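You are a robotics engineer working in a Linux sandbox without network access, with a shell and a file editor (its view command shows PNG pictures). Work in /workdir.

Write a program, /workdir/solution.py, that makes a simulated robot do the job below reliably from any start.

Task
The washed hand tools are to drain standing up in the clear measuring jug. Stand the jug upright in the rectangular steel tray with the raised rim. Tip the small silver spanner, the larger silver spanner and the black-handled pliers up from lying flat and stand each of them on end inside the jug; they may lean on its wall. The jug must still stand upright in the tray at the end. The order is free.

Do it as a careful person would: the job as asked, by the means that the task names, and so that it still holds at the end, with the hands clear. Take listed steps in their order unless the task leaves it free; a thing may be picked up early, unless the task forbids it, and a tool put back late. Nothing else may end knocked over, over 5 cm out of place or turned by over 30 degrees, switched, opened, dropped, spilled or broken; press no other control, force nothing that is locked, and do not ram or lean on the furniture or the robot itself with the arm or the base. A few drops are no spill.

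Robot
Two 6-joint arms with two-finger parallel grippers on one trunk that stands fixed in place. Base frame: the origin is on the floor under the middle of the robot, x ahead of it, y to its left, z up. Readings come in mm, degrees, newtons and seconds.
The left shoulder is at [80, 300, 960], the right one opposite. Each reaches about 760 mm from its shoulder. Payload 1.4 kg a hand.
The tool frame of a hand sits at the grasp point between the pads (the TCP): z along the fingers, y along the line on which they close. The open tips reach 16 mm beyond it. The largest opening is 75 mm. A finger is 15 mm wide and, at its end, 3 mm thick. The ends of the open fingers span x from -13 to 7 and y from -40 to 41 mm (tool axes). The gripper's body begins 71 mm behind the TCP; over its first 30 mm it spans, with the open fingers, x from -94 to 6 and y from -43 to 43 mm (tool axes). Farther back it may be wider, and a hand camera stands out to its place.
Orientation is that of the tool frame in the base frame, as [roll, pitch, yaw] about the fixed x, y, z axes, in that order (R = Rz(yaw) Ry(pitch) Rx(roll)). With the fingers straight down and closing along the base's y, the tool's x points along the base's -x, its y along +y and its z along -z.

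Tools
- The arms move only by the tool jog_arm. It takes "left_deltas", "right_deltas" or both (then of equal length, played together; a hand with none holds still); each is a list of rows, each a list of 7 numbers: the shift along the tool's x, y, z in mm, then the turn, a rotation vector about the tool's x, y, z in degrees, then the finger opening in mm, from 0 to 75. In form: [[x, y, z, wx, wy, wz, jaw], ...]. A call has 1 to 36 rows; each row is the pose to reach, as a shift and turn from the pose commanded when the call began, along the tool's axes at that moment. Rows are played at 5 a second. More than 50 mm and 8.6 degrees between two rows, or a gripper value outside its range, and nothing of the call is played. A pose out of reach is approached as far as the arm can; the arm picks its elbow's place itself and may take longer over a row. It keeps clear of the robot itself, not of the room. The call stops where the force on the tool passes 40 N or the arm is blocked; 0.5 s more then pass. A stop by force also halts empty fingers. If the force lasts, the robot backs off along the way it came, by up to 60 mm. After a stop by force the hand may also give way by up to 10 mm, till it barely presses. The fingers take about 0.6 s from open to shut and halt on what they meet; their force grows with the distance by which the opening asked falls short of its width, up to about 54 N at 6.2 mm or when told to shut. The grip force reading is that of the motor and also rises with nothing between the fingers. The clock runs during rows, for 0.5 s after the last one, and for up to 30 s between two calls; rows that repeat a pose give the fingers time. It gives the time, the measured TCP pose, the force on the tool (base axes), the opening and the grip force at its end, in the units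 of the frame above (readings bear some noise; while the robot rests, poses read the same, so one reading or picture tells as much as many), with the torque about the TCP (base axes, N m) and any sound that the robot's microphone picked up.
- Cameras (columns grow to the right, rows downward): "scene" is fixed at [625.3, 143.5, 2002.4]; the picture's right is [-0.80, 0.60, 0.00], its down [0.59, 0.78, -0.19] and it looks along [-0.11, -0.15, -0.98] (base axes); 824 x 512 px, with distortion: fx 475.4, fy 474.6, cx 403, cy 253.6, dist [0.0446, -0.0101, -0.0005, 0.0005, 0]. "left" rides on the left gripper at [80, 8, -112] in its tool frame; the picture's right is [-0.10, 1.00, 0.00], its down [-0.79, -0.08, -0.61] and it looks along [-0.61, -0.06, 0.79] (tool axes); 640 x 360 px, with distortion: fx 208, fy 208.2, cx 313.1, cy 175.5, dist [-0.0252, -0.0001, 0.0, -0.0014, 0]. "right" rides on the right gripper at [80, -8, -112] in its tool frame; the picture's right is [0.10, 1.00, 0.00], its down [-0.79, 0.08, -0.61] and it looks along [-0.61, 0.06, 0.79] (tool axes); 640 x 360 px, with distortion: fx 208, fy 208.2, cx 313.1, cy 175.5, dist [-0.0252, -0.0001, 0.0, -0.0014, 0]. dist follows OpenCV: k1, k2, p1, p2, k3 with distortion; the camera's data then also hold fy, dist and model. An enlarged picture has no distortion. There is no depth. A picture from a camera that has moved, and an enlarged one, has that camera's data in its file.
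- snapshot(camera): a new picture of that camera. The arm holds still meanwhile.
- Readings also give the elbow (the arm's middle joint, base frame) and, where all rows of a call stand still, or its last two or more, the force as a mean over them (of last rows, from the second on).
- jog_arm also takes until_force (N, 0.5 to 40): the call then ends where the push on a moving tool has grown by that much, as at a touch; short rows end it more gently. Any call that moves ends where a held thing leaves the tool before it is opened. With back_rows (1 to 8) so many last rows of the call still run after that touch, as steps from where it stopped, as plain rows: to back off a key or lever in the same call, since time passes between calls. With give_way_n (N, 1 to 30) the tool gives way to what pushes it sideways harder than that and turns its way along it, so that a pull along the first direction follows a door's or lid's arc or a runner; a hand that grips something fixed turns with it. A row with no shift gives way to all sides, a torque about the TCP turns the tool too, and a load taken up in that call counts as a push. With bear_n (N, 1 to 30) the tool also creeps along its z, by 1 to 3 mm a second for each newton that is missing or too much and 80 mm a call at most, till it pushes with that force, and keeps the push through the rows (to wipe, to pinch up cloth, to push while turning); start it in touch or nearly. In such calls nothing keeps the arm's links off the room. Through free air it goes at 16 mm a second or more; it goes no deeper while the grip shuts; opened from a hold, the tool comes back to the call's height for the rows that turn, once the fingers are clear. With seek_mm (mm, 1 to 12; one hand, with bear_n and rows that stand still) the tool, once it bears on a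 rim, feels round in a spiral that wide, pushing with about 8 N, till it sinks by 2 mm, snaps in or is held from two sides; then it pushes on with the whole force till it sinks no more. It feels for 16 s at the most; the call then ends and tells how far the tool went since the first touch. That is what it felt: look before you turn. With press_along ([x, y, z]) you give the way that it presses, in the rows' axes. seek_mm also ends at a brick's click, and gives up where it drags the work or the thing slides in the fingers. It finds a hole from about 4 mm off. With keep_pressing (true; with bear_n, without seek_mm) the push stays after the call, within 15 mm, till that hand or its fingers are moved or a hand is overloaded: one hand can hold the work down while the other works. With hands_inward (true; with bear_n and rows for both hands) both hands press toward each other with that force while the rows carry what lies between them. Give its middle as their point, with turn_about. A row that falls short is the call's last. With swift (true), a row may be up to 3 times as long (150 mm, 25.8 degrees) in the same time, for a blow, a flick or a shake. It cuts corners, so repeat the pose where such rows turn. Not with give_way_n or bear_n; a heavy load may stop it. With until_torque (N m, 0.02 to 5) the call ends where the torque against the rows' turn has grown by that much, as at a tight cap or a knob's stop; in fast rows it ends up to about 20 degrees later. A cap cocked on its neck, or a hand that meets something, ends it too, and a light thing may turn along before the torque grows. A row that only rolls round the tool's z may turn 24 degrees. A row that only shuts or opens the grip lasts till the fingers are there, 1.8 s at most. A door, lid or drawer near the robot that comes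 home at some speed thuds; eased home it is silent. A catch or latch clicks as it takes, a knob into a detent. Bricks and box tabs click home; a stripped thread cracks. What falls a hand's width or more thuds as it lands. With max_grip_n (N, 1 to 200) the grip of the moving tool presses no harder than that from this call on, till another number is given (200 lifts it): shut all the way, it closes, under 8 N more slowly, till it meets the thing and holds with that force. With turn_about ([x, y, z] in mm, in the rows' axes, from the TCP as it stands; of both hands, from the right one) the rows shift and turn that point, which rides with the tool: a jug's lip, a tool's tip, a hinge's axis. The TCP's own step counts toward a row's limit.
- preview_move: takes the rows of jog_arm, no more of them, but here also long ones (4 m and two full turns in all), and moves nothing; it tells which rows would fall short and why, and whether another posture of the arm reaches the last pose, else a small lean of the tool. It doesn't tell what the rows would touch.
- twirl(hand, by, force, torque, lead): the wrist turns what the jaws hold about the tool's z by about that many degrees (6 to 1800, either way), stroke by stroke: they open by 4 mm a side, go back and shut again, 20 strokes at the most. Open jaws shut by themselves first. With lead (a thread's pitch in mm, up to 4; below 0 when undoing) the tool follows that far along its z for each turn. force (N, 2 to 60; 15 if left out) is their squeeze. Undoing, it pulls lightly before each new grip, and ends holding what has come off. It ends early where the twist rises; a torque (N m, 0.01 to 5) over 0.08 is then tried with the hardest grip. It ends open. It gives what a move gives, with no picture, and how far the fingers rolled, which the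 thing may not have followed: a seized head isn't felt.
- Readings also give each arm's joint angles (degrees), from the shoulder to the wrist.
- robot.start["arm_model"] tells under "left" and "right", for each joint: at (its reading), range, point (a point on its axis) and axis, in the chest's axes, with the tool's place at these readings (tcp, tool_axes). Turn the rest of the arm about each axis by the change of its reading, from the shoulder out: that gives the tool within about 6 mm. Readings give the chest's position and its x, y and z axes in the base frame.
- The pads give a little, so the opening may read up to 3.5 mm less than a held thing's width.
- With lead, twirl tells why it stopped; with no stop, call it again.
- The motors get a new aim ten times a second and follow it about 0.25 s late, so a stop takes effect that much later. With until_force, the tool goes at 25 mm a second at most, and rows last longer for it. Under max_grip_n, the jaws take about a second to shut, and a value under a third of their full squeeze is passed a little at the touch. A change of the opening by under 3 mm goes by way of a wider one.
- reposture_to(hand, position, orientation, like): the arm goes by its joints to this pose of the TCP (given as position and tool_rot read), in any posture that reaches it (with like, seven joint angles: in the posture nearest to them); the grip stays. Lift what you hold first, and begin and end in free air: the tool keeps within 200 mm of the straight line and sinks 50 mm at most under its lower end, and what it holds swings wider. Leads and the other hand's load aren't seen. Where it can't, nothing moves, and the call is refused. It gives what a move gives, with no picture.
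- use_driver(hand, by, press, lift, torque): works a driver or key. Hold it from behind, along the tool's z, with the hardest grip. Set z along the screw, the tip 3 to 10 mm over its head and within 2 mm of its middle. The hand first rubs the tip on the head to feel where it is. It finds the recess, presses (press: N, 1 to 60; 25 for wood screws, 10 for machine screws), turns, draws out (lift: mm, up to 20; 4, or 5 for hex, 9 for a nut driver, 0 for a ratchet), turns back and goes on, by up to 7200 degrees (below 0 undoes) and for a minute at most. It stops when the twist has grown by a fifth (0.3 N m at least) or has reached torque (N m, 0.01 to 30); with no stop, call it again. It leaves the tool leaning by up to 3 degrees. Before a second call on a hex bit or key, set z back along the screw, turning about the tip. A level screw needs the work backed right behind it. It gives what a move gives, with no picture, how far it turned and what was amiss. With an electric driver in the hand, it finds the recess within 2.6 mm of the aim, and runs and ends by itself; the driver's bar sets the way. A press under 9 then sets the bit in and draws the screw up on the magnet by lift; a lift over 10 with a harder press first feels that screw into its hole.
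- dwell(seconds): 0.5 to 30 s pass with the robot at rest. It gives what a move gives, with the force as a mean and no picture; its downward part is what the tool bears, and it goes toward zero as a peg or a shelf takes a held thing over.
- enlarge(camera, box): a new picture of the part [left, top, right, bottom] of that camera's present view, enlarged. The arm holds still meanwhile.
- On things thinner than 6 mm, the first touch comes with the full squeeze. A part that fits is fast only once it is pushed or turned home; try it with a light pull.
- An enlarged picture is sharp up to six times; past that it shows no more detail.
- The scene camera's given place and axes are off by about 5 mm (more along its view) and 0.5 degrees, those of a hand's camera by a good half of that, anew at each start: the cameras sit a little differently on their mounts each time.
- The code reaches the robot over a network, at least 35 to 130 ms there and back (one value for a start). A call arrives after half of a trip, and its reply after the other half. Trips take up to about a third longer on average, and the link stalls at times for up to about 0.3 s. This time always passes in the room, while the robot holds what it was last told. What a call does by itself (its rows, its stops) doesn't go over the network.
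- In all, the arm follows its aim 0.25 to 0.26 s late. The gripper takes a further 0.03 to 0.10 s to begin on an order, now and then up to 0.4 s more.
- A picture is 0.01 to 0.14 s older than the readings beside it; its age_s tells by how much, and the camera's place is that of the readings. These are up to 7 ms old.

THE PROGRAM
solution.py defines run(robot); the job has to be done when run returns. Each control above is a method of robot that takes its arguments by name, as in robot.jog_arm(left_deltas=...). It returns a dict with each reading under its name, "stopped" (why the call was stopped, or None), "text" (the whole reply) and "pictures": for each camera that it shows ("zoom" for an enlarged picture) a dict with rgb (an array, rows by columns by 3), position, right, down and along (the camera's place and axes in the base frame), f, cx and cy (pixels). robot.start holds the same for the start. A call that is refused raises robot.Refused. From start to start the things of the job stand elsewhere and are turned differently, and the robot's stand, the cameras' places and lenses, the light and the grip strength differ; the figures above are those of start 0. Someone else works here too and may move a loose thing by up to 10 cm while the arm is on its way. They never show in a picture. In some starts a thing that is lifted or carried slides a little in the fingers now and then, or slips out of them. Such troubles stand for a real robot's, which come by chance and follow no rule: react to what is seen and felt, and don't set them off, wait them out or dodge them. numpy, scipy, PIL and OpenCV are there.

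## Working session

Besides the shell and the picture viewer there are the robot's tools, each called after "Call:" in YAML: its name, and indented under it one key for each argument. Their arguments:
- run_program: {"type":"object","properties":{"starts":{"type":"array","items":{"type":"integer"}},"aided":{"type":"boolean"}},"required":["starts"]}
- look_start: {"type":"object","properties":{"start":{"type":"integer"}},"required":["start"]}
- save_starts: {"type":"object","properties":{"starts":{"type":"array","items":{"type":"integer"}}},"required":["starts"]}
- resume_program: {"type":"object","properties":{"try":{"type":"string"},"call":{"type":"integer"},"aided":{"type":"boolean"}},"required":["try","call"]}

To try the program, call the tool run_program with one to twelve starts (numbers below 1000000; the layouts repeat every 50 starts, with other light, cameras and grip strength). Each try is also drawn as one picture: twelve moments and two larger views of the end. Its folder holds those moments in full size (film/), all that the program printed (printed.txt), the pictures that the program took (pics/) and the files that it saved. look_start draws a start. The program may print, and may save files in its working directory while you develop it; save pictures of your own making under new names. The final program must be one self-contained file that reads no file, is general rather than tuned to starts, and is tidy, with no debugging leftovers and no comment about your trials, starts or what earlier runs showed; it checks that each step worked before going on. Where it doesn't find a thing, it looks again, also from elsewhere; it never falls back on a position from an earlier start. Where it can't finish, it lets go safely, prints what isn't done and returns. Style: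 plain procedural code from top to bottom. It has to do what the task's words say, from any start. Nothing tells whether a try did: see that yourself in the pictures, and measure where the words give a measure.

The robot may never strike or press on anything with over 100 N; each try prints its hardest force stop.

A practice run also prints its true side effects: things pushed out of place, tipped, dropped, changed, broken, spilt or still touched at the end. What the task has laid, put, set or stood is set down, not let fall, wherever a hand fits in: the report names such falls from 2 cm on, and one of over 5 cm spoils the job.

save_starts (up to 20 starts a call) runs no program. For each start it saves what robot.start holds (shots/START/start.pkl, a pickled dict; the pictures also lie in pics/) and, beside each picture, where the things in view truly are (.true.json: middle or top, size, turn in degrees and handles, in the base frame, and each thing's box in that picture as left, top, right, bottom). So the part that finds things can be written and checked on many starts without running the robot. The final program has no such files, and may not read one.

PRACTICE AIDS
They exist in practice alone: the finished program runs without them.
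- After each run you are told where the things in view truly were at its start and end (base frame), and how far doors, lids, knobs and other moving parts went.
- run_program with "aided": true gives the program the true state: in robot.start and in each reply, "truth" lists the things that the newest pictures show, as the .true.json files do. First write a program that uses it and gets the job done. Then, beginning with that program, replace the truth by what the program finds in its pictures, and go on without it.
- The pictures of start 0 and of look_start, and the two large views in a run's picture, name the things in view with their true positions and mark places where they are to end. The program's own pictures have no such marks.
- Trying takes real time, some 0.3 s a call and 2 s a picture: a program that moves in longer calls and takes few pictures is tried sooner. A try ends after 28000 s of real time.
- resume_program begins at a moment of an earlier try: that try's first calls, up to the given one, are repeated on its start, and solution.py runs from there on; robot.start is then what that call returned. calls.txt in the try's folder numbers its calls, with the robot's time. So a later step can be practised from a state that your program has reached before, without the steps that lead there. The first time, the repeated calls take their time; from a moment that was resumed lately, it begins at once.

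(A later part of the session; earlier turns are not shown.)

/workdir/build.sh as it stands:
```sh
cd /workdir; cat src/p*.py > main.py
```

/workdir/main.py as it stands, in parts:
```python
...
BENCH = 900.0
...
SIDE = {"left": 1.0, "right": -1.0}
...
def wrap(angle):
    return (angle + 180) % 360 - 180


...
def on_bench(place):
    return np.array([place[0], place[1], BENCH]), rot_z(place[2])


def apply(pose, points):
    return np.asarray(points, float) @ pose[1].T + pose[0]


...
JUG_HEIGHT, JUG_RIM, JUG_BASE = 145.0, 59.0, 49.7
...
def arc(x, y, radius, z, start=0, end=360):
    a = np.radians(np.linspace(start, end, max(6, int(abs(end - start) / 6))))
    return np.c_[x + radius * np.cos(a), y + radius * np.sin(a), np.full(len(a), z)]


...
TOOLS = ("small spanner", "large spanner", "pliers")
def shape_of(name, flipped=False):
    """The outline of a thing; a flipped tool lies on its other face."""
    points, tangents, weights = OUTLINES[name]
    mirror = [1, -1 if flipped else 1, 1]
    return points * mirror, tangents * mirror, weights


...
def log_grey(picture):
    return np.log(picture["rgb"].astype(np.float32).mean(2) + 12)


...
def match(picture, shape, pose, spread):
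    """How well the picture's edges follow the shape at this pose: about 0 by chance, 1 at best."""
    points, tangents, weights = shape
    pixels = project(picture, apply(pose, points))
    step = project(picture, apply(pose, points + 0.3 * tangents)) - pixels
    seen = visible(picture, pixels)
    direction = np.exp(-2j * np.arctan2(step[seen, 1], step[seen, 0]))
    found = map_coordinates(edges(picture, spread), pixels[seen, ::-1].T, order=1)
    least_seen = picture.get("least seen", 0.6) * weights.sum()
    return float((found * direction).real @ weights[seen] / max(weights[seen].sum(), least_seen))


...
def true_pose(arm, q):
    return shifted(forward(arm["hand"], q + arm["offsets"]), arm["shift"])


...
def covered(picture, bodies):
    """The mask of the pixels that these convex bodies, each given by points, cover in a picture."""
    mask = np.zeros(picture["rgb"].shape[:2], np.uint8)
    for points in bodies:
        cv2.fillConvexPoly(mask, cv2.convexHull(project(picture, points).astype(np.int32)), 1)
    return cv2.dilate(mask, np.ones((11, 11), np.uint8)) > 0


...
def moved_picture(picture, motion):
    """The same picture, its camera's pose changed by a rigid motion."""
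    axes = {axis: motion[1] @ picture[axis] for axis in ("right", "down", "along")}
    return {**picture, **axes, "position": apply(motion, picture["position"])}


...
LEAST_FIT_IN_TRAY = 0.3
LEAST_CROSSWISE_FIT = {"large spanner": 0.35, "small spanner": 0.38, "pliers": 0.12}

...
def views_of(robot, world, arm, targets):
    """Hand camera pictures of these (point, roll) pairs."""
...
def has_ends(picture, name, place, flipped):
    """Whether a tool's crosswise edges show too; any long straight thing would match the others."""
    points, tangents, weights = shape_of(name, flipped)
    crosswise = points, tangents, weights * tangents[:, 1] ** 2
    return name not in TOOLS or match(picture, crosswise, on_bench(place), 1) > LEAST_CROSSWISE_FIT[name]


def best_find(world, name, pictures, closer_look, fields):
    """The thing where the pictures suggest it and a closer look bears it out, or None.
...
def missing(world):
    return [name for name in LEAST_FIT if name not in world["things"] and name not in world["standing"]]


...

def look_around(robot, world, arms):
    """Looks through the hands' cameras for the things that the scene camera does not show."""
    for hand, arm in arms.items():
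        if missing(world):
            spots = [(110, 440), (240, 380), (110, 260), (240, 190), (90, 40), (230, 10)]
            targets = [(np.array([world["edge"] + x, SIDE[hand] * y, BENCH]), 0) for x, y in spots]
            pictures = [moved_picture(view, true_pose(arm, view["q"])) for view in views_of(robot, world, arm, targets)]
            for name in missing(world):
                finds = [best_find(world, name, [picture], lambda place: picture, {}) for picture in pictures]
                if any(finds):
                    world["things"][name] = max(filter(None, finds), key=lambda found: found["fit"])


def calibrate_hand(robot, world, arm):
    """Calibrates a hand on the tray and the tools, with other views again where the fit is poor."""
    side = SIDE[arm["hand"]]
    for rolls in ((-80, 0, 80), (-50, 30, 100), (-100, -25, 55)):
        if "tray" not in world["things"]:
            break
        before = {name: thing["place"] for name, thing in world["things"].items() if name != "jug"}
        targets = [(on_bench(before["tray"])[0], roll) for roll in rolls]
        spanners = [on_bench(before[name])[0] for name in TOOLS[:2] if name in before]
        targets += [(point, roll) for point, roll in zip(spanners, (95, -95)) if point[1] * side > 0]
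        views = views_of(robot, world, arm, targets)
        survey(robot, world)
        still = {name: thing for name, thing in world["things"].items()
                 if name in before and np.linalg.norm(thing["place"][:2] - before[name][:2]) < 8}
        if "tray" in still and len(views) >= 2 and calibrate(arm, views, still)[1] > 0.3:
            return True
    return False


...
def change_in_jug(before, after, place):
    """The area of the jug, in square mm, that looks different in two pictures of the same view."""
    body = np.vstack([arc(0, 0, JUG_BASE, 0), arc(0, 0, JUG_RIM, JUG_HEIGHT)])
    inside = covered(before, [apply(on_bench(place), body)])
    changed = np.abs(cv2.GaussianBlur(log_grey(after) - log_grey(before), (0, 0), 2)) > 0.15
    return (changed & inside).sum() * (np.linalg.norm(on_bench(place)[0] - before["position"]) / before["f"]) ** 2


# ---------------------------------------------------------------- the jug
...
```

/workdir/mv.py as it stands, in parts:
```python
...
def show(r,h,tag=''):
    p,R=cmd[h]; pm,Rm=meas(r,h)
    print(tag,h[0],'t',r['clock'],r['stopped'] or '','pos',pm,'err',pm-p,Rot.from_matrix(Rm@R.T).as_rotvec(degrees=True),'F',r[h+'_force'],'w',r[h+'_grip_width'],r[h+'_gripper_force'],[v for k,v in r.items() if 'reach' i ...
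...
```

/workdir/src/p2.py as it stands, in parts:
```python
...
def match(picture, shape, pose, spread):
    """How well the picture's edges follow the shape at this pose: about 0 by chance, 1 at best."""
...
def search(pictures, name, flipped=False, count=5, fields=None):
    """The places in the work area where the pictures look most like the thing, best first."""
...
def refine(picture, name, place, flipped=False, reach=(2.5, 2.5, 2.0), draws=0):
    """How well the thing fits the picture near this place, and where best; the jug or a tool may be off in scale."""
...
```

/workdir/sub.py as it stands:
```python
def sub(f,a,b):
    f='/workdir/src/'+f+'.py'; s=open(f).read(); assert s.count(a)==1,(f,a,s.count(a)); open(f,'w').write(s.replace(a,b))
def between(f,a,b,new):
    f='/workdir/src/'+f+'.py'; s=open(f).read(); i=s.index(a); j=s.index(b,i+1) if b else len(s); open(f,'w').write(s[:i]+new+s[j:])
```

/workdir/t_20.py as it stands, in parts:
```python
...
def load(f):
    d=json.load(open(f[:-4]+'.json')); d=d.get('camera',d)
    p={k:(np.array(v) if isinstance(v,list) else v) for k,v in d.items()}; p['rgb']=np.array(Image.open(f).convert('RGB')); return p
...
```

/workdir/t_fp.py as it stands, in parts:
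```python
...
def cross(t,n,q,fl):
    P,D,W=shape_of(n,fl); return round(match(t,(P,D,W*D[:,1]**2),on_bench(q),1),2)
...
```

```bash
cd /workdir; grep -a -n "^best_find\|^refine\|^survey\|^look_around" runs/038_start27/log.txt | cut -c1-190 | head -60; ls runs/038_start27/pics | head -30
```

```text
10:refine(pic tray [482. -98.  9.] False) -> (0.87,[ 484.2 -100.4  7.6]) [0.0s]
11:best_find(tray (pic,pic,pic,pic) {18.0:.}) -> {place:[ 484.2 -100.4  7.6],flipped:False,fit:0.87,doubts:0} [0.6s]
13:refine(pic jug [ 488. -348. 186.] False) -> (0.69,[ 485.6 -348.1 187.5]) [0.0s]
14:best_find(jug (pic,pic,pic,pic) {18.0:.,4.0:.,142.0:.}) -> {place:[ 485.6 -348.1 187.5],flipped:False,fit:0.69,doubts:0} [0.8s]
16:refine(pic large spanner [540. 256. 270.] False) -> (0.79,[538.8 254.8 269.3]) [0.0s]
18:refine(pic large spanner [540. 256. 270.] True) -> (0.72,[539.1 254.7 269.5]) [0.1s]
19:best_find(large spanner (pic,pic,pic,pic) {18.0:.,4.0:.,142.0:.}) -> {place:[538.8 254.8 269.3],flipped:False,fit:0.79,doubts:0} [0.8s]
21:refine(pic small spanner [440. 160. 117.] False) -> (0.86,[440.5 160.3 117.8]) [0.0s]
22:best_find(small spanner (pic,pic,pic,pic) {18.0:.,4.0:.,142.0:.}) -> {place:[440.5 160.3 117.8],flipped:False,fit:0.86,doubts:0} [0.7s]
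24:refine(pic pliers [592. 252. 270.] False) -> (0.70,[591. 251.1 269.1]) [0.1s]
26:refine(pic pliers [598. 252. 261.] True) -> (0.45,[594.9 249.8 261.3]) [0.1s]
28:refine(pic pliers [590. 264. 270.] False) -> (0.46,[588.5 259.7 266.4]) [0.1s]
30:refine(pic pliers [ 314. -338. 279.] False) -> (0.40,[ 313.3 -337.6 280. ]) [0.0s]
32:refine(pic pliers [292. 260. 261.] False) -> (0.36,[292.7 260. 260.2]) [0.0s]
34:refine(pic pliers [290. 80. 99.] True) -> (0.38,[291.5 80.5 98.5]) [0.0s]
36:refine(pic pliers [290. 40. 261.] False) -> (0.37,[291.1 37.7 260.1]) [0.0s]
38:refine(pic pliers [292. 292. 261.] False) -> (0.34,[293. 291.7 260.6]) [0.1s]
39:best_find(pliers (pic,pic,pic,pic) {18.0:.,4.0:.,142.0:.}) -> None [1.3s]
41:survey() -> None [4.5s]
56:refine(pic pliers [760. 84. 225.] True) -> (0.14,[756.4 82.5 224.5]) [0.0s]
57:refine(pic pliers [686. 50. 261.] False) -> (0.45,[678.5 50.9 262.8]) [0.0s]
58:refine(pic pliers [744. 92. 228.] False) -> (0.07,[742.4 90.7 228.9]) [0.0s]
59:refine(pic pliers [576. -66. 87.] False) -> (0.39,[575.9 -67.5 88. ]) [0.0s]
60:refine(pic pliers [ 594. -192.  15.] False) -> (0.26,[ 593.8 -192.5  15.5]) [0.0s]
61:refine(pic pliers [688. 38. 261.] False) -> (0.44,[679.9 41.3 263.6]) [0.0s]
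62:refine(pic pliers [748. 90. 216.] True) -> (0.10,[749.8 88.3 216.5]) [0.0s]
63:refine(pic pliers [584. -66. 93.] True) -> (0.42,[582.5 -68.  93.9]) [0.0s]
64:best_find(pliers (pic) {4.0:.}) -> None [1.3s]
65:refine(pic pliers [692. 40. 264.] False) -> (0.39,[689.4 39.1 263.4]) [0.1s]
66:refine(pic pliers [584. -66. 99.] True) -> (0.35,[582.9 -68.3 99.9]) [0.0s]
67:refine(pic pliers [582. -68. 270.] False) -> (0.33,[582.1 -69.4 271.2]) [0.0s]
68:refine(pic pliers [748. 132. 66.] False) -> (0.20,[745. 127.9 66.1]) [0.0s]
69:refine(pic pliers [570. -66. 84.] False) -> (0.32,[568. -67.6 84.8]) [0.0s]
70:refine(pic pliers [586. -80. 99.] True) -> (0.34,[584.4 -82.2 100.7]) [0.0s]
71:refine(pic pliers [766. 48. 51.] False) -> (0.18,[762.5 43.  51.8]) [0.0s]
72:refine(pic pliers [688. 90. 261.] False) -> (0.30,[686.4 88.3 262.4]) [0.0s]
73:best_find(pliers (pic) {4.0:.}) -> None [1.2s]
74:refine(pic pliers [546. 218. 270.] False) -> (0.31,[544.2 214.2 269.4]) [0.1s]
75:refine(pic pliers [548. 218. 264.] True) -> (0.25,[546.1 217.3 265.9]) [0.0s]
76:refine(pic pliers [662. 84. 258.] False) -> (0.39,[656.9 84.4 258.5]) [0.0s]
77:refine(pic pliers [518. 218. 81.] True) -> (0.30,[512.4 220.5 88.4]) [0.0s]
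78:refine(pic pliers [500. 232. 90.] True) -> (0.36,[504.6 228.9 98.5]) [0.0s]
79:refine(pic pliers [528. 216. 90.] False) -> (0.29,[523.9 215.1 93.7]) [0.0s]
80:refine(pic pliers [542. 206. 270.] False) -> (0.33,[540.6 206.5 269.1]) [0.0s]
81:refine(pic pliers [720. 92. 48.] False) -> (0.06,[722.1 94.6 49.5]) [0.0s]
82:best_find(pliers (pic) {4.0:.}) -> None [1.3s]
83:refine(pic pliers [554. 226. 273.] False) -> (0.28,[551. 227.5 274. ]) [0.1s]
84:refine(pic pliers [558. 226. 267.] True) -> (0.21,[559.2 223. 265.4]) [0.0s]
85:refine(pic pliers [774. 568. 246.] True) -> (0.24,[765.9 565.3 250.2]) [0.0s]
86:refine(pic pliers [554. 214. 270.] False) -> (0.29,[553.5 214. 269.7]) [0.0s]
87:refine(pic pliers [510. 232. 93.] True) -> (0.29,[508.6 229.3 94.1]) [0.1s]
88:refine(pic pliers [562. 210. 261.] True) -> (0.22,[564.1 212.6 259.9]) [0.0s]
89:refine(pic pliers [806. 568. 84.] False) -> (0.33,[806.4 568.3 92.1]) [0.0s]
90:refine(pic pliers [796. 638. 81.] False) -> (0.47,[792. 635.4 91.1]) [0.0s]
91:best_find(pliers (pic) {4.0:.}) -> None [1.2s]
92:best_find(pliers (pic) {4.0:.}) -> None [0.9s]
93:refine(pic pliers [556. 210. 270.] False) -> (0.26,[554.5 204.6 269.1]) [0.1s]
94:refine(pic pliers [558. 210. 267.] True) -> (0.22,[556.8 205.8 265.7]) [0.0s]
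95:refine(pic pliers [518. 216. 99.] True) -> (0.28,[517.1 217.1 101.4]) [0.0s]
96:refine(pic pliers [512. 204. 96.] True) -> (0.29,[516.6 202.4 100.4]) [0.0s]
000_left.json
000_left.png
000_right.json
000_right.png
000_scene.json
000_scene.png
006_zoom.json
006_zoom.png
007_zoom.json
007_zoom.png
008_zoom.json
008_zoom.png
009_zoom.json
009_zoom.png
010_zoom.json
010_zoom.png
011_zoom.json
011_zoom.png
012_zoom.json
012_zoom.png
013_zoom.json
013_zoom.png
014_zoom.json
014_zoom.png
015_zoom.json
015_zoom.png
016_zoom.json
016_zoom.png
017_zoom.json
017_zoom.png
```

```bash
cd /workdir; grep -a -n "^best_find\|^refine\|^survey\|^look_around" runs/032_start73/log.txt | cut -c1-170 | awk -F: '{print}' | grep -a -B14 -m1 "look_around.*\[13" | head -5; python hi.py 032_start73 | cut -c1-140 | head -24; cat t_20.py | head -20; cat t_fp.py
```

```text
141:refine(pic large spanner [612. 380. 72.] False) -> (0.34,[609.2 378.3 71.8]) [0.0s]
142:refine(pic large spanner [716. 236. 93.] False) -> (0.46,[716.1 237.  91.1]) [0.0s]
143:refine(pic large spanner [610. 380. 72.] True) -> (0.33,[608.6 378.9 72.4]) [0.0s]
144:best_find(large spanner (pic) {4.0:.}) -> None [1.1s]
145:best_find(large spanner (pic) {4.0:.}) -> None [0.9s]
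== 032_start73
63 CAL right [-0.1 0.2 0.4 2.9 0. 0.3] [-1.9 -1.1 -10.2] (0.51,0.75)
81 CAL [-0.2 -0.5 -0.2 1.4 0.5 1.2] [-7.8 -6.2 -3. ] (0.41,0.52)
83 still_there(right jug) -> True 
89 still_there(right tray) -> True 
98 move_jug -> None 
106 plan_pick(small -4.50) -> grip(a30 b0 [48. -0. 16.4]) 
112 WATCH [412.6 -236.7 1121.5]
115 hover(small {place:[453.7 489. 264.9] ([449.4 441.2 916.4],.)) -> (0.73,([446.5 443.3 916.4],.)) 
129 still_there(jug) -> True 
130 SIDE small fit 0.32 turn [3.9 -0.8 2.3] foot moved 2 tilt plan 101 est 102 true 102 [11.6 0.6 1.6]
148 lower_into_jug -> -0.38 
166 change_in_jug -> 1400.47 
166 put_in_jug -> None 
171 plan_pick(large -4.50) -> grip(a12 b0 [51.9 -0. 16.7]) 
176 WATCH [251.4 -125.1 1142.9]
179 hover(large {place:[517.5 346.6 269.7] ([517.2 294.7 916.7],.)) -> (0.77,([514.2 296.8 916.7],.)) 
192 still_there(jug) -> True 
193 SIDE large fit 0.31 turn [-0.9 0.3 -0.2] foot moved 1 tilt plan 88 est 88 true 88 [15. 3.8 1.2]
211 lower_into_jug -> -2.52 
229 change_in_jug -> 2774.38 
229 put_in_jug -> None 
233 plan_pick(pliers -4.50) -> grip(a0 b10 [-62.1 -19.9 17.1]) 
239 WATCH [412.3 -236. 1120.6]
import sys,json,glob,cv2,numpy as np
from main import *
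from PIL import Image
def load(f):
    d=json.load(open(f[:-4]+'.json')); d=d.get('camera',d)
    p={k:(np.array(v) if isinstance(v,list) else v) for k,v in d.items()}; p['rgb']=np.array(Image.open(f).convert('RGB')); return p
if __name__=='__main__':
    print(open('runs/031_start20/pics/306_zoom.json').read()[:600])
    fs=sorted(glob.glob('runs/031_start20/pics/*_zoom.png'))
    jug=np.array([432,110,14.]); tray=np.array([421,113,97.])
    for f in fs:
        p=load(f); c=p['position']+p['along']*0
        d=p['along']+(p['rgb'].shape[1]/2-p['cx'])/p['f']*p['right']+(p['rgb'].shape[0]/2-p['cy'])/p['f']*p['down']; t=(950-c[2])/d[2]; m=c+t*d
        wid=p['rgb'].shape[1]/p['f']*t
        if np.hypot(*(m[:2]-jug[:2]))<40 and wid<600:
            a=refine(p,'jug',jug,False,(8,8,6),600); b=refine(p,'tray',tray,False,(8,8,6),600)
            print(f[-12:],int(wid),'jug %.2f'%a[0],a[1].round(),'tray %.2f'%b[0],b[1].round())
from t_cal2 import *
def cross(t,n,q,fl):
    P,D,W=shape_of(n,fl); return round(match(t,(P,D,W*D[:,1]**2),on_bench(q),1),2)
for run in sys.argv[1:]:
    F=sorted(glob.glob(f'runs/{run}/pics/*_zoom.png')); tiles=[load(f) for f in F[:4]]
    T={}
    for l in open(f'runs/{run}/log.txt'):
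        m=re.match(r'refine\(pic (.*?) \[.*?\] (False|True) \(5.*-> \(([\d.]+),\[(.*?)\]',l)
        if m and m.group(1) not in T: T[m.group(1)]={'place':np.array(m.group(4).split(),float),'flipped':m.group(2)=='True','fit':float(m.group(3))}
        if l.startswith('find_edge'): edge=float(l.split('->')[1].split()[0])
    fields={}; o=[]
    for n in TOOLS:
        c=[]
        for fl in ((False,True) if n!='jug' else (False,)):
            for s,p in search(tiles,n,fl,60,fields):
                if min(np.linalg.norm(p[:2]-t['place'][:2]) for k,t in T.items() if k!='tray')<75: continue
                if p[0]<edge-10: continue
                t=min(tiles,key=lambda t:np.linalg.norm(project(t,on_bench(p)[0])-[412,256]))
                f,q=refine(t,n,p,fl); c.append((round(f,2),cross(t,n,q,fl),q.astype(int).tolist()))
        t=min(tiles,key=lambda t:np.linalg.norm(project(t,on_bench(T[n]['place'])[0])-[412,256]))
        o.append(f"{n[:2]} true {T[n]['fit']}/{cross(t,n,refine(t,n,T[n]['place'],T[n]['flipped'])[1],T[n]['flipped'])} false {max(c+[(0,0)])[:2]} {max([(0,0)]+[x[:2] for x in c if x[0]>.4],key=lambda x:x[1])}")
    print(run[4:],int(edge),*o,sep=' | ')
```

```bash
cd /workdir; grep -a -n -B1 "refine(pic pliers \[592" runs/038_start27/log.txt | cut -c1-60; du -sh runs; df -h /workdir | tail -1
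```

```text
23-  #14 enlarge scene jug[468,-346,972]y-172t0z900 small[43
24:refine(pic pliers [592. 252. 270.] False) -> (0.70,[591. 
3.5G	runs
/dev/vda        252G  5.1G   77G   7% /
```

```bash
cd /workdir; cat > t_cross.py <<'EOF'
import re,pickle
from t_20 import *
out=[]
for run in sorted(glob.glob('runs/02[5-9]*')+glob.glob('runs/03*')):
    try: L=open(run+'/log.txt').read().split('\n')
    except: continue
    F=sorted(glob.glob(run+'/pics/*_zoom.png')); k=-1; T={}; pic=None; fresh=False
    if len(F)!=sum(' enlarge ' in l for l in L): continue
    for l in L:
        if l.startswith('  #'):
            fresh=' enlarge ' in l
            if fresh:
                k+=1; pic=None
                for m in re.finditer(r'(small|large|pliers)\[(-?\d+),(-?\d+),(-?\d+)\]y(-?\d+)t(\d+)z(-?\d+)',l): T[m[1]]=[int(v) for v in m.groups()[1:]]
        m=re.match(r'refine\(pic (small|large|pliers)[a-z ]* \[.*?\] (False|True).*-> \(([\d.]+),\[(.*?)\]',l)
        if m and fresh:
            fresh=False
            n=m[1] if m[1]=='pliers' else m[1]+' spanner'; q=np.array(m[4].split(),float); fl=m[2]=='True'; fit=float(m[3])
            if fit<0.42 or m[1] not in T: continue
            t=T[m[1]]; c=apply(on_bench(q),[0,(18 if n=='pliers' else 0)*(-1 if fl else 1),0])
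            d=np.linalg.norm(c[:2]-t[:2]); near=min(np.linalg.norm(c[:2]-x[:2]) for x in T.values())
            true=d<24 and t[2]<912 and abs(wrap(q[2]-t[3]))<6
            pic=load(F[k]); P,D,W=shape_of(n,fl)
            cr=match(pic,(P,D,W*D[:,1]**2),on_bench(q),1)
            out.append((run[5:],k,m[1],fl,fit,round(cr,2),'T' if true else ('N' if near<50 else 'F'),q.round().tolist(),F[k]))
pickle.dump(out,open('/tmp/cross.pkl','wb'))
for n in('small','large','pliers'):
    a=[o for o in out if o[2]==n]; tr=[o for o in a if o[6]=='T' and not o[3]]
    print(n,len(tr),'true fit pct',np.percentile([o[4] for o in tr],[0,2,10,50]),'cross',np.percentile([o[5] for o in tr],[0,2,10,50]))
    seen=set()
    for o in sorted(tr,key=lambda o:o[5]):
        if o[0] not in seen and len(seen)<7: seen.add(o[0]); print('   T',o[0],o[1],o[4],o[5],o[7])
    for o in sorted([o for o in a if o[6]=='F'],key=lambda o:-o[4])[:7]: print('   F',o[0],o[1],o[4],o[5],o[7])
EOF
python t_cross.py
```

```text
small 171 true fit pct [0.68 0.69 0.75 0.81] cross [0.    0.594 0.63  0.74 ]
   T 028_start103 31 0.8 0.0 [508.0, 136.0, 229.0]
   T 032_start71 43 0.81 0.59 [429.0, 198.0, 48.0]
   T 032_start73 14 0.86 0.59 [454.0, 489.0, 265.0]
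   T 032_start70 25 0.82 0.6 [387.0, 466.0, 304.0]
   T 034_start29 14 0.81 0.62 [501.0, 350.0, 279.0]
   T 038_start29 14 0.81 0.62 [501.0, 350.0, 279.0]
   T 032_start111 12 0.81 0.63 [484.0, 349.0, 87.0]
   F 029_start68 18 0.66 0.37 [300.0, -154.0, 268.0]
   F 029_start68 16 0.65 0.28 [319.0, -191.0, 271.0]
   F 029_start68 17 0.65 0.23 [308.0, -172.0, 270.0]
   F 029_start68 19 0.65 0.39 [302.0, -155.0, 270.0]
   F 029_start68 21 0.65 0.26 [317.0, -191.0, 269.0]
   F 029_start68 20 0.64 0.22 [308.0, -171.0, 270.0]
   F 027_start10 9 0.59 0.13 [707.0, -29.0, 208.0]
large 246 true fit pct [0.69  0.709 0.73  0.78 ] cross [-0.02   0.279  0.475  0.73 ]
   T 028_start103 57 0.75 -0.02 [513.0, 317.0, 279.0]
   T 032_start73 21 0.81 0.3 [517.0, 347.0, 270.0]
   T 032_start111 29 0.76 0.39 [538.0, 288.0, 93.0]
   T 034_start29 13 0.78 0.45 [626.0, 363.0, 270.0]
   T 038_start29 6 0.78 0.45 [626.0, 363.0, 270.0]
   T 029_start119 6 0.76 0.5 [597.0, 259.0, 55.0]
   T 028_start69 26 0.77 0.53 [595.0, 254.0, 55.0]
   F 029_start68 12 0.64 0.41 [309.0, -168.0, 276.0]
   F 029_start68 11 0.61 0.38 [303.0, -168.0, 271.0]
   F 029_start68 8 0.6 0.31 [320.0, -206.0, 272.0]
   F 029_start68 9 0.6 0.33 [320.0, -205.0, 271.0]
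   F 029_start68 10 0.59 0.34 [318.0, -186.0, 274.0]
   F 029_start68 13 0.57 0.3 [319.0, -186.0, 273.0]
   F 032_start73 56 0.51 0.1 [368.0, -27.0, 91.0]
pliers 363 true fit pct [0.44 0.65 0.69 0.74] cross [0.    0.11  0.252 0.45 ]
   T 028_start103 54 0.73 0.0 [739.0, 159.0, 84.0]
   T 027_start10 102 0.44 0.04 [689.0, 382.0, 88.0]
   T 034_start27 11 0.46 0.08 [588.0, 260.0, 266.0]
   T 038_start27 11 0.46 0.08 [588.0, 260.0, 266.0]
   T 029_start61 26 0.7 0.16 [600.0, 266.0, 289.0]
   T 027_start112 9 0.69 0.22 [594.0, 495.0, 271.0]
   T 028_start69 97 0.75 0.28 [632.0, 240.0, 64.0]
   F 034_start28 86 0.45 -0.01 [375.0, 198.0, 282.0]
   F 038_start28 66 0.45 -0.01 [375.0, 198.0, 282.0]
   F 034_start28 87 0.43 0.02 [374.0, 189.0, 282.0]
   F 038_start28 67 0.43 0.01 [374.0, 189.0, 282.0]
```

```bash
cd /workdir; cat > t_cross2.py <<'EOF'
import pickle
from t_20 import *
out=pickle.load(open('/tmp/cross.pkl','rb')); R=[]
for o in out:
    if o[6]=='N' or o[0]=='028_start103' or (o[6]=='T' and (o[3] or o[4]<.5)): continue
    if o[6]=='T' and o[5]>.62: continue
    n=o[2] if o[2]=='pliers' else o[2]+' spanner'; pic=load(o[8]); f,q=refine(pic,n,np.array(o[7]),o[3]); P,D,W=shape_of(n,o[3])
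    fits=[match(pic,(P*s,D,W*D[:,1]**2),on_bench(q),1) for s in (0.98,0.99,1,1.01,1.02)]
    R.append((o[2],o[6],o[0],o[1],round(f,2),round(fits[2],2),round(max(fits),2),int(np.argmax(fits))-2,o[7]))
for n in('small','large','pliers'):
    seen=set()
    for r in sorted([r for r in R if r[0]==n and r[1]=='T'],key=lambda r:r[6]):
        if r[2] not in seen and len(seen)<5: seen.add(r[2]); print(*r)
    for r in sorted([r for r in R if r[0]==n and r[1]=='F' and r[4]>.5],key=lambda r:-r[6])[:6]: print(*r)
EOF
python t_cross2.py
```

```text
small T 032_start71 43 0.81 0.59 0.77 -2 [429.0, 198.0, 48.0]
small T 032_start70 8 0.82 0.68 0.79 -1 [387.0, 466.0, 304.0]
small T 032_start73 14 0.86 0.59 0.8 -1 [454.0, 489.0, 265.0]
small T 034_start29 14 0.81 0.62 0.8 -2 [501.0, 350.0, 279.0]
small T 038_start29 14 0.81 0.62 0.8 -2 [501.0, 350.0, 279.0]
small F 029_start119 44 0.51 0.46 0.46 0 [495.0, -103.0, 326.0]
small F 029_start68 18 0.67 0.36 0.39 -2 [300.0, -154.0, 268.0]
small F 032_start70 31 0.55 0.38 0.38 0 [325.0, 148.0, 273.0]
small F 028_start52 38 0.57 0.35 0.35 0 [429.0, -69.0, 52.0]
small F 028_start52 39 0.54 0.33 0.33 0 [429.0, -69.0, 53.0]
small F 028_start56 9 0.53 0.33 0.33 0 [348.0, 25.0, 62.0]
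large T 028_start69 31 0.79 0.52 0.56 -1 [595.0, 253.0, 55.0]
large T 029_start119 6 0.8 0.5 0.57 -2 [597.0, 259.0, 55.0]
large T 032_start111 11 0.76 0.4 0.58 -2 [538.0, 288.0, 93.0]
large T 028_start56 6 0.72 0.61 0.65 -1 [429.0, 318.0, 82.0]
large T 034_start29 13 0.78 0.45 0.71 -2 [626.0, 363.0, 270.0]
large F 029_start68 12 0.64 0.41 0.41 0 [309.0, -168.0, 276.0]
large F 029_start68 11 0.61 0.35 0.38 1 [303.0, -168.0, 271.0]
large F 029_start68 10 0.59 0.32 0.36 2 [318.0, -186.0, 274.0]
large F 029_start68 9 0.61 0.31 0.32 -1 [320.0, -205.0, 271.0]
large F 029_start68 13 0.58 0.31 0.31 0 [319.0, -186.0, 273.0]
large F 029_start68 8 0.6 0.3 0.3 -1 [320.0, -206.0, 272.0]
pliers T 029_start68 32 0.72 0.3 0.41 1 [636.0, 373.0, 97.0]
pliers T 028_start69 97 0.77 0.31 0.42 1 [632.0, 240.0, 64.0]
pliers T 034_start27 21 0.69 0.12 0.42 2 [591.0, 251.0, 269.0]
pliers T 038_start27 21 0.69 0.14 0.42 2 [591.0, 251.0, 269.0]
pliers T 028_start59 10 0.72 0.34 0.43 1 [677.0, 303.0, 275.0]
```

```bash
cd /workdir; cat > t_cross3.py <<'EOF'
from t_20 import *
def cross(pic,n,q,fl):
    P,D,W=shape_of(n,fl); return max(match(pic,(P*s,D,W*D[:,1]**2),on_bench(q),1) for s in (0.98,0.99,1,1.01,1.02))
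for run,T in (('038_start27',{'small spanner':(433,158),'large spanner':(530,250),'pliers':(585,250)}),('032_start73',{'small spanner':(454,489),'large spanner':(517,347),'pliers':(600,370)}),('039_start29',{'large spanner':(492,363),'pliers':(684,398),'small spanner':(0,0)})):
    F=sorted(glob.glob(f'runs/{run}/pics/*_left.png')+glob.glob(f'runs/{run}/pics/*_right.png'))
    F=[f for f in F if '000_' not in f]
    print(run,len(F)); res={n:[] for n in TOOLS}
    for f in F[:12]:
        pic=load(f); fields={}
        for n in TOOLS:
            best={}
            for fl in (False,True):
                for s,p in search([pic],n,fl,3,fields):
                    if s<.25: continue
                    fit,q=refine(pic,n,p,fl); k='T' if np.linalg.norm(q[:2]-T[n])<35 else 'F'
                    if fit>.48: best[k]=max(best.get(k,(0,)),(round(fit,2),round(cross(pic,n,q,fl),2),q.round().astype(int).tolist()))
            res[n]+=[(k,*v) for k,v in best.items()]
    for n in TOOLS: print(' ',n[:2],*[f'{k}{a}/{b}{c if k=="F" else ""}'.replace(' ','') for k,a,b,c in sorted(res[n],reverse=True)])
EOF
python t_cross3.py
```

```text
038_start27 32
  sm T0.68/0.48 T0.65/0.5 F0.67/0.21[517,-31,4] F0.65/0.49[551,263,266] F0.65/0.25[443,-41,2] F0.64/0.57[548,261,267] F0.62/0.36[458,-223,2] F0.6/0.31[563,-109,98] F0.57/0.35[484,-647,274] F0.57/0.23[580,-96,98] F0.54/-0.0[438,-46,5] F0.52/0.3[555,-102,96] F0.5/0.26[583,-86,98]
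  la T0.74/0.72 T0.69/0.56 T0.66/0.54 T0.5/0.26 F0.67/0.16[516,-30,6] F0.58/0.21[456,-39,2] F0.55/0.34[474,-225,-2] F0.55/0.27[626,256,252] F0.53/0.28[579,-69,95] F0.52/0.25[580,-63,277] F0.5/0.17[577,-81,278]
  pl T0.61/0.2 T0.55/0.25 T0.54/0.13 T0.53/0.28 F0.52/0.28[471,-29,356]
032_start73 32
  sm T0.68/0.48 T0.64/0.41 F0.67/0.26[537,-80,5] F0.63/0.57[530,362,266] F0.63/0.24[521,-100,5] F0.62/0.32[661,5,88] F0.61/0.37[526,359,265] F0.6/0.35[533,359,267] F0.59/0.4[549,-584,277] F0.59/0.29[666,16,88] F0.57/0.4[541,-589,278] F0.54/0.08[540,82,0]
  la T0.75/0.71 T0.67/0.52 T0.66/0.51 F0.63/0.22[534,-99,5] F0.63/0.2[551,-79,4] F0.58/0.31[550,-599,278] F0.56/0.3[660,20,88] F0.56/0.09[525,81,1] F0.55/0.3[666,31,88] F0.52/0.26[542,-604,278] F0.5/0.48[560,350,287] F0.5/0.47[555,349,287]
  pl T0.56/0.32 T0.5/0.27 F0.57/0.18[538,-607,91] F0.57/0.17[526,-622,83] F0.5/0.17[675,40,275] F0.48/0.23[571,341,270]
039_start29 87
  sm F0.75/0.46[525,94,304] F0.73/0.33[524,96,304] F0.67/0.36[567,26,119] F0.66/0.29[567,28,121] F0.64/0.19[508,102,299] F0.62/0.22[508,101,299] F0.62/0.1[670,1,33] F0.61/0.37[533,-570,285] F0.6/0.35[533,-571,285] F0.55/-0.0[672,7,27] F0.48/0.14[518,179,35]
  la F0.69/0.43[533,85,300] F0.68/0.42[535,82,301] F0.68/0.31[555,45,299] F0.67/0.22[553,43,302] F0.6/0.17[679,9,33] F0.6/0.15[512,85,298] F0.56/0.18[512,84,297] F0.53/0.25[535,-583,284] F0.53/0.23[535,-585,284] F0.51/0.21[684,11,213]
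  pl F0.5/0.31[568,33,127] F0.49/0.09[560,47,128] F0.48/-0.14[528,-610,101]
```

```bash
cd /workdir; cat > /tmp/e2.py <<'EOF'
from sub import *
sub('p2','''weights[seen] / max(weights[seen].sum(), least_seen))''','''weights[seen] / max(weights[seen].sum(), least_seen, 1e-9))''')
sub('p5','''{"large spanner": 0.35, "small spanner": 0.38, "pliers": 0.12}''','''{"large spanner": 0.42, "small spanner": 0.42, "pliers": 0.19}''')
sub('p5','''    crosswise = points, tangents, weights * tangents[:, 1] ** 2
    return name not in TOOLS or match(picture, crosswise, on_bench(place), 1) > LEAST_CROSSWISE_FIT[name]
''','''    fits = (match(picture, (scale * points, tangents, weights * tangents[:, 1] ** 2), on_bench(place), 1)
            for scale in np.linspace(0.98, 1.02, 5))
    return name not in TOOLS or max(fits) > LEAST_CROSSWISE_FIT[name]
''')
between('p5','def look_around(','def calibrate_hand(','''def jug_mask(picture, place):
    body = np.vstack([arc(0, 0, JUG_BASE, 0), arc(0, 0, JUG_RIM, JUG_HEIGHT)])
    return covered(picture, [apply(on_bench(place), body)])


def look_around(robot, world, arms):
    """Looks through the hands' cameras for the things that the scene camera does not show."""
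    if not missing(world):
        return
    spots, pictures = [(110, 440), (240, 380), (110, 260), (240, 190), (90, 40), (230, 10)], []
    for hand, arm in arms.items():
        targets = [(np.array([world["edge"] + x, SIDE[hand] * y, BENCH]), 0) for x, y in spots]
        pictures += [moved_picture(view, true_pose(arm, view["q"])) for view in views_of(robot, world, arm, targets)]
    if world["standing"] and "jug" in world["things"]:
        for picture in pictures:
            picture["hidden"] |= jug_mask(picture, world["things"]["jug"]["place"])
    for name in missing(world):
        finds = [best_find(world, name, [picture], lambda place: picture, {}) for picture in pictures]
        if any(finds):
            world["things"][name] = max(filter(None, finds), key=lambda found: found["fit"])


''')
sub('p5','''    body = np.vstack([arc(0, 0, JUG_BASE, 0), arc(0, 0, JUG_RIM, JUG_HEIGHT)])
    inside = covered(before, [apply(on_bench(place), body)])
    changed = np.abs(cv2.GaussianBlur(log_grey(after) - log_grey(before), (0, 0), 2)) > 0.15
    return (changed & inside).sum() * (np.linalg.norm(on_bench(place)[0] - before["position"]) / before["f"]) ** 2
''','''    changed = np.abs(cv2.GaussianBlur(log_grey(after) - log_grey(before), (0, 0), 2)) > 0.15
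    pixel = np.linalg.norm(on_bench(place)[0] - before["position"]) / before["f"]
    return (changed & jug_mask(before, place)).sum() * pixel ** 2
''')
EOF
python /tmp/e2.py && sh build.sh && awk 'length>120{print FILENAME": "FNR}' main.py; python -c "import main"
```

```text
(no output)
```

Call:
run_program:
  starts: [77,73,74,75,76,78]
  aided: true

```text
start 77: the program ran to its end; ended at 442 s after 304 calls; force stops 0; side effects: none; picture: runs/040_start77/film.png
truly, at the start (base frame, mm): measuring jug middle [468.0, -346.0, 972.0], turned -172.0 degrees; drying tray top [481.0, -97.0, 901.0], turned 8.0 degrees; spanner middle [433.0, 158.0, 903.0], turned 118.0 degrees; oil jug top [482.0, -344.0, 904.0], turned -172.0 degrees; spanner middle [530.0, 250.0, 904.0], turned -90.0 degrees; circlip pliers middle [600.0, 250.0, 905.0], turned -90.0 degrees; pliers handle middle [570.0, 269.0, 906.0], turned to -0.0 degrees (shut 0.0, open 14.0); steel tongs middle [516.0, -736.0, 908.0], turned -90.0 degrees; spanners drawer middle [560.0, -400.0, 740.0], slid to 0.0 (shut 0.0, open 400.0); bearings drawer middle [560.0, -400.0, 624.0], slid to 0.0 (shut 0.0, open 400.0); inspection cover middle [500.0, 660.0, 904.0], turned -90.0 degrees; steel parts dish middle [730.0, -580.0, 921.0], turned -90.0 degrees; drying tray middle [481.0, -97.0, 909.0], turned 8.0 degrees; heater dial middle [605.0, -868.0, 936.0], turned to 0.0 degrees (shut 0.0, open 90.0)
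truly, at the end (base frame, mm): measuring jug middle [481.0, -114.0, 976.0], turned -109.0 degrees; drying tray top [481.0, -97.0, 901.0], turned 8.0 degrees; spanner middle [521.0, -118.0, 978.0], turned -16.0 degrees; oil jug top [485.0, -100.0, 908.0], turned -109.0 degrees; spanner middle [493.0, -120.0, 988.0], turned -77.0 degrees; circlip pliers middle [487.0, -102.0, 988.0], turned 144.0 degrees; inspection cover middle [500.0, 660.0, 904.0], turned -90.0 degrees
truly, parts that move: pliers handle turns from 0 (shut) to 14 (open) degrees: -0 at the start, -0 to -0 on the way, -0 at the end; spanners drawer slides from 0 (shut) to 400 (open) mm: 0 at the start, 0 to 0 on the way, 0 at the end; bearings drawer slides from 0 (shut) to 400 (open) mm: 0 at the start, 0 to 0 on the way, 0 at the end; heater dial turns from 0 (shut) to 90 (open) degrees: 0 at the start, 0 to 0 on the way, 0 at the end; bolted input shaft turns from 0 (shut) to 360 (open) degrees: 0 at the start, 0 to 0 on the way, 0 at the end; inner mounting bolt turns from 0 (shut) to 14283 (open) degrees: 0 at the start, 0 to 0 on the way, 0 at the end; bolt shank slides from 0 (shut) to 63 (open) mm: 0 at the start, 0 to 0 on the way, 0 at the end
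Looking again: the large spanner slipped out of the fingers.
The jug stands in the tray with all three tools in it.

start 73: the program ran to its end; ended at 456 s after 307 calls; force stops 0; side effects: none; picture: runs/040_start73/film.png
truly, at the start (base frame, mm): measuring jug middle [505.0, -320.0, 972.0], turned 117.0 degrees; drying tray top [505.0, -5.0, 901.0], turned 1.0 degrees; spanner middle [466.0, 493.0, 903.0], turned -95.0 degrees; oil jug top [512.0, -333.0, 904.0], turned 117.0 degrees; spanner middle [530.0, 350.0, 904.0], turned -90.0 degrees; circlip pliers middle [600.0, 350.0, 905.0], turned -90.0 degrees; pliers handle middle [570.0, 369.0, 906.0], turned to -0.0 degrees (shut 0.0, open 14.0); spanners drawer middle [560.0, -300.0, 740.0], slid to 0.0 (shut 0.0, open 400.0); drying tray middle [505.0, -5.0, 909.0], turned 1.0 degrees; bearings drawer middle [560.0, -300.0, 624.0], slid to 0.0 (shut 0.0, open 400.0); steel tongs middle [516.0, -636.0, 908.0], turned -90.0 degrees
truly, at the end (base frame, mm): measuring jug middle [501.0, -9.0, 976.0], turned -148.0 degrees; drying tray top [505.0, -5.0, 901.0], turned 1.0 degrees; spanner middle [549.0, -8.0, 977.0], turned 4.0 degrees; spanner middle [525.0, -16.0, 987.0], turned -76.0 degrees; circlip pliers middle [519.0, -5.0, 986.0], turned 179.0 degrees; steel tongs middle [516.0, -636.0, 908.0], turned -90.0 degrees; inspection cover middle [500.0, 760.0, 904.0], turned -90.0 degrees
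truly, parts that move: pliers handle turns from 0 (shut) to 14 (open) degrees: -0 at the start, -0 to 1.9 on the way, -0 at the end; spanners drawer slides from 0 (shut) to 400 (open) mm: 0 at the start, 0 to 0 on the way, 0 at the end; bearings drawer slides from 0 (shut) to 400 (open) mm: 0 at the start, 0 to 0 on the way, 0 at the end; bolted input shaft turns from 0 (shut) to 360 (open) degrees: 0 at the start, 0 to 0 on the way, 0 at the end; bolt shank slides from 0 (shut) to 42 (open) mm: 0 at the start, 0 to 0 on the way, 0 at the end; bolt shank slides from 0 (shut) to 63 (open) mm: 0 at the start, 0 to 0 on the way, 0 at the end; inner mounting bolt turns from 0 (shut) to 14283 (open) degrees: 0 at the start, 0 to 0 on the way, 0 at the end
Looking again: the fingers missed the jug's wall.
The jug stands in the tray with all three tools in it.

start 74: the program ran to its end; ended at 378 s after 257 calls; force stops 0; side effects: none; picture: runs/040_start74/film.png
truly, at the start (base frame, mm): measuring jug middle [619.0, -359.0, 972.0], turned 111.0 degrees; drying tray top [536.0, 18.0, 901.0], turned -84.0 degrees; spanner middle [455.0, 350.0, 903.0], turned -72.0 degrees; oil jug top [624.0, -373.0, 904.0], turned 111.0 degrees; spanner middle [530.0, 250.0, 904.0], turned -90.0 degrees; circlip pliers middle [599.0, 289.0, 905.0], turned -98.0 degrees; pliers handle middle [572.0, 312.0, 906.0], turned to -0.0 degrees (shut 0.0, open 14.0); spanners drawer middle [560.0, -400.0, 740.0], slid to 0.0 (shut 0.0, open 400.0); drying tray middle [536.0, 18.0, 909.0], turned -84.0 degrees; bearings drawer middle [560.0, -400.0, 624.0], slid to 0.0 (shut 0.0, open 400.0); inspection cover middle [500.0, 660.0, 904.0], turned -90.0 degrees
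truly, at the end (base frame, mm): measuring jug middle [530.0, 18.0, 976.0], turned 175.0 degrees; spanner middle [585.0, 6.0, 977.0], turned -175.0 degrees; spanner middle [554.0, -8.0, 989.0], turned 91.0 degrees; circlip pliers middle [548.0, 6.0, 986.0], turned -178.0 degrees; inspection cover middle [500.0, 660.0, 904.0], turned -90.0 degrees; steel tongs middle [516.0, -736.0, 908.0], turned -90.0 degrees
truly, parts that move: pliers handle turns from 0 (shut) to 14 (open) degrees: -0 at the start, -0 to 1.5 on the way, 1.5 at the end; spanners drawer slides from 0 (shut) to 400 (open) mm: 0 at the start, 0 to 0 on the way, 0 at the end; bearings drawer slides from 0 (shut) to 400 (open) mm: 0 at the start, 0 to 0 on the way, 0 at the end; bolted input shaft turns from 0 (shut) to 360 (open) degrees: 0 at the start, 0 to 0 on the way, 0 at the end; inner mounting bolt turns from 0 (shut) to 14283 (open) degrees: 0 at the start, 0 to 0 on the way, 0 at the end
The jug stands in the tray with all three tools in it.

start 75: the program ran to its end; ended at 436 s after 297 calls; force stops 0; side effects: none; picture: runs/040_start75/film.png
truly, at the start (base frame, mm): measuring jug middle [500.0, -357.0, 972.0], turned 13.0 degrees; drying tray top [561.0, 96.0, 901.0], turned 127.0 degrees; spanner middle [443.0, 448.0, 903.0], turned -98.0 degrees; spanner middle [530.0, 350.0, 904.0], turned -90.0 degrees; circlip pliers middle [605.0, 354.0, 905.0], turned -99.0 degrees; pliers handle middle [578.0, 377.0, 906.0], turned to -0.0 degrees (shut 0.0, open 14.0); steel tongs middle [516.0, -636.0, 908.0], turned -90.0 degrees; drying tray middle [561.0, 96.0, 909.0], turned 127.0 degrees; spanners drawer middle [560.0, -300.0, 740.0], slid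 to 0.0 (shut 0.0, open 400.0); bearings drawer middle [560.0, -300.0, 624.0], slid to 0.0 (shut 0.0, open 400.0); steel parts dish middle [730.0, -480.0, 921.0], turned -90.0 degrees
truly, at the end (base frame, mm): measuring jug middle [578.0, 96.0, 976.0], turned 17.0 degrees; spanner middle [600.0, 92.0, 977.0], turned 3.0 degrees; spanner middle [577.0, 75.0, 988.0], turned -57.0 degrees; circlip pliers middle [560.0, 85.0, 988.0], turned 146.0 degrees; steel tongs middle [516.0, -636.0, 908.0], turned -90.0 degrees; inspection cover middle [500.0, 760.0, 904.0], turned -90.0 degrees
truly, parts that move: pliers handle turns from 0 (shut) to 14 (open) degrees: -0 at the start, -0 to 2.1 on the way, -0 at the end; spanners drawer slides from 0 (shut) to 400 (open) mm: 0 at the start, 0 to 0 on the way, 0 at the end; bearings drawer slides from 0 (shut) to 400 (open) mm: 0 at the start, 0 to 0 on the way, 0 at the end; bolted input shaft turns from 0 (shut) to 360 (open) degrees: 0 at the start, 0 to 0 on the way, 0 at the end; heater dial turns from 0 (shut) to 90 (open) degrees: 0 at the start, 0 to 0 on the way, 0 at the end; inner mounting bolt turns from 0 (shut) to 14283 (open) degrees: 0 at the start, 0 to 0 on the way, 0 at the end; bolt shank slides from 0 (shut) to 63 (open) mm: 0 at the start, 0 to 0 on the way, 0 at the end; gauge lifter slides from 0 (shut) to 20 (open) mm: -0 at the start, -0 to -0 on the way, -0 at the end
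The jug stands in the tray with all three tools in it.

start 76: the program ran to its end; ended at 839 s after 714 calls; force stops 0; side effects: spanner on the floor; spanner was dropped, not set down; picture: runs/040_start76/film.png
truly, at the start (base frame, mm): measuring jug middle [530.0, -256.0, 972.0], turned -87.0 degrees; drying tray top [625.0, 58.0, 901.0], turned 63.0 degrees; spanner middle [560.0, 370.0, 903.0], turned -117.0 degrees; oil jug top [529.0, -241.0, 904.0], turned -87.0 degrees; spanner middle [630.0, 350.0, 904.0], turned -90.0 degrees; circlip pliers middle [700.0, 350.0, 905.0], turned -90.0 degrees; pliers handle middle [670.0, 369.0, 906.0], turned to -0.0 degrees (shut 0.0, open 14.0); drying tray middle [625.0, 58.0, 909.0], turned 63.0 degrees; spanners drawer middle [660.0, -300.0, 740.0], slid to 0.0 (shut 0.0, open 400.0); cross screwdriver middle [680.0, -430.0, 730.0], turned -90.0 degrees; bearings drawer middle [660.0, -300.0, 624.0], slid to 0.0 (shut 0.0, open 400.0)
truly, at the end (base frame, mm): measuring jug middle [609.0, 36.0, 976.0], turned -105.0 degrees; drying tray top [625.0, 58.0, 901.0], turned 63.0 degrees; spanner middle [313.0, 30.0, 3.0], turned 126.0 degrees; oil jug top [612.0, 50.0, 908.0], turned -105.0 degrees; spanner middle [634.0, 25.0, 992.0], turned -32.0 degrees; circlip pliers middle [603.0, 34.0, 988.0], turned 148.0 degrees
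truly, parts that move: pliers handle turns from 0 (shut) to 14 (open) degrees: -0 at the start, -0 to 7.3 on the way, 0.5 at the end; spanners drawer slides from 0 (shut) to 400 (open) mm: 0 at the start, 0 to 0 on the way, 0 at the end; bearings drawer slides from 0 (shut) to 400 (open) mm: 0 at the start, 0 to 0 on the way, 0 at the end; bolted input shaft turns from 0 (shut) to 360 (open) degrees: 0 at the start, 0 to 0 on the way, 0 at the end; inner mounting bolt turns from 0 (shut) to 14283 (open) degrees: 0 at the start, 0 to 0 on the way, 0 at the end; bolt shank slides from 0 (shut) to 63 (open) mm: 0 at the start, 0 to 0 on the way, 0 at the end; hosed input shaft turns from 0 (shut) to 360 (open) degrees: -0 at the start, -0 to -0 on the way, -0 at the end
Looking again: the small spanner slipped out of the fingers.
Looking again: the large spanner slipped out of the fingers.
Looking again: the pliers slipped out of the fingers.
Looking again: the pliers did not show under the hand.
Looking again: the pliers slipped out of the fingers.
Looking again: the pliers did not show under the hand.
Looking again: the pliers did not show under the hand.
Looking again: the pliers did not show under the hand.
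Looking again: the remaining tools are not seen or are out of reach.
Looking again: the remaining tools are not seen or are out of reach.
Not done: standing the small spanner in the jug.

start 78: the program ran to its end; ended at 478 s after 321 calls; force stops 0; side effects: none; picture: runs/040_start78/film.png
truly, at the start (base frame, mm): measuring jug middle [597.0, -146.0, 972.0], turned -143.0 degrees; drying tray top [475.0, 143.0, 901.0], turned 95.0 degrees; spanner middle [436.0, 445.0, 903.0], turned -36.0 degrees; oil jug top [609.0, -137.0, 904.0], turned -143.0 degrees; spanner middle [530.0, 400.0, 904.0], turned -90.0 degrees; circlip pliers middle [631.0, 394.0, 905.0], turned 71.0 degrees; drying tray middle [475.0, 143.0, 909.0], turned 95.0 degrees; spanners drawer middle [560.0, -250.0, 740.0], slid to 0.0 (shut 0.0, open 400.0); steel tongs middle [516.0, -586.0, 908.0], turned -90.0 degrees; pliers handle middle [654.0, 367.0, 906.0], turned to -0.0 degrees (shut 0.0, open 14.0); bearings drawer middle [560.0, -250.0, 624.0], slid to 0.0 (shut 0.0, open 400.0); neutral switch middle [739.0, 204.0, 910.0], turned -135.0 degrees; steel parts dish middle [730.0, -430.0, 921.0], turned -90.0 degrees
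truly, at the end (base frame, mm): measuring jug middle [480.0, 120.0, 976.0], turned -93.0 degrees; drying tray top [475.0, 143.0, 901.0], turned 94.0 degrees; spanner middle [510.0, 146.0, 976.0], turned -158.0 degrees; spanner middle [486.0, 126.0, 982.0], turned -6.0 degrees; circlip pliers middle [478.0, 123.0, 987.0], turned 156.0 degrees; steel tongs middle [516.0, -586.0, 908.0], turned -90.0 degrees
truly, parts that move: spanners drawer slides from 0 (shut) to 400 (open) mm: 0 at the start, 0 to 0 on the way, 0 at the end; pliers handle turns from 0 (shut) to 14 (open) degrees: -0 at the start, -0 to 0.5 on the way, -0 at the end; bearings drawer slides from 0 (shut) to 400 (open) mm: 0 at the start, 0 to 0 on the way, 0 at the end; bolted input shaft turns from 0 (shut) to 360 (open) degrees: 0 at the start, 0 to 0 on the way, 0 at the end; bolt shank slides from 0 (shut) to 63 (open) mm: 0 at the start, 0 to 0 on the way, 0 at the end; inner mounting bolt turns from 0 (shut) to 14283 (open) degrees: 0 at the start, 0 to 0 on the way, 0 at the end; heater dial turns from 0 (shut) to 90 (open) degrees: 0 at the start, 0 to 0 on the way, 0 at the end
Looking again: the fingers missed the small spanner.
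The jug stands in the tray with all three tools in it.
```

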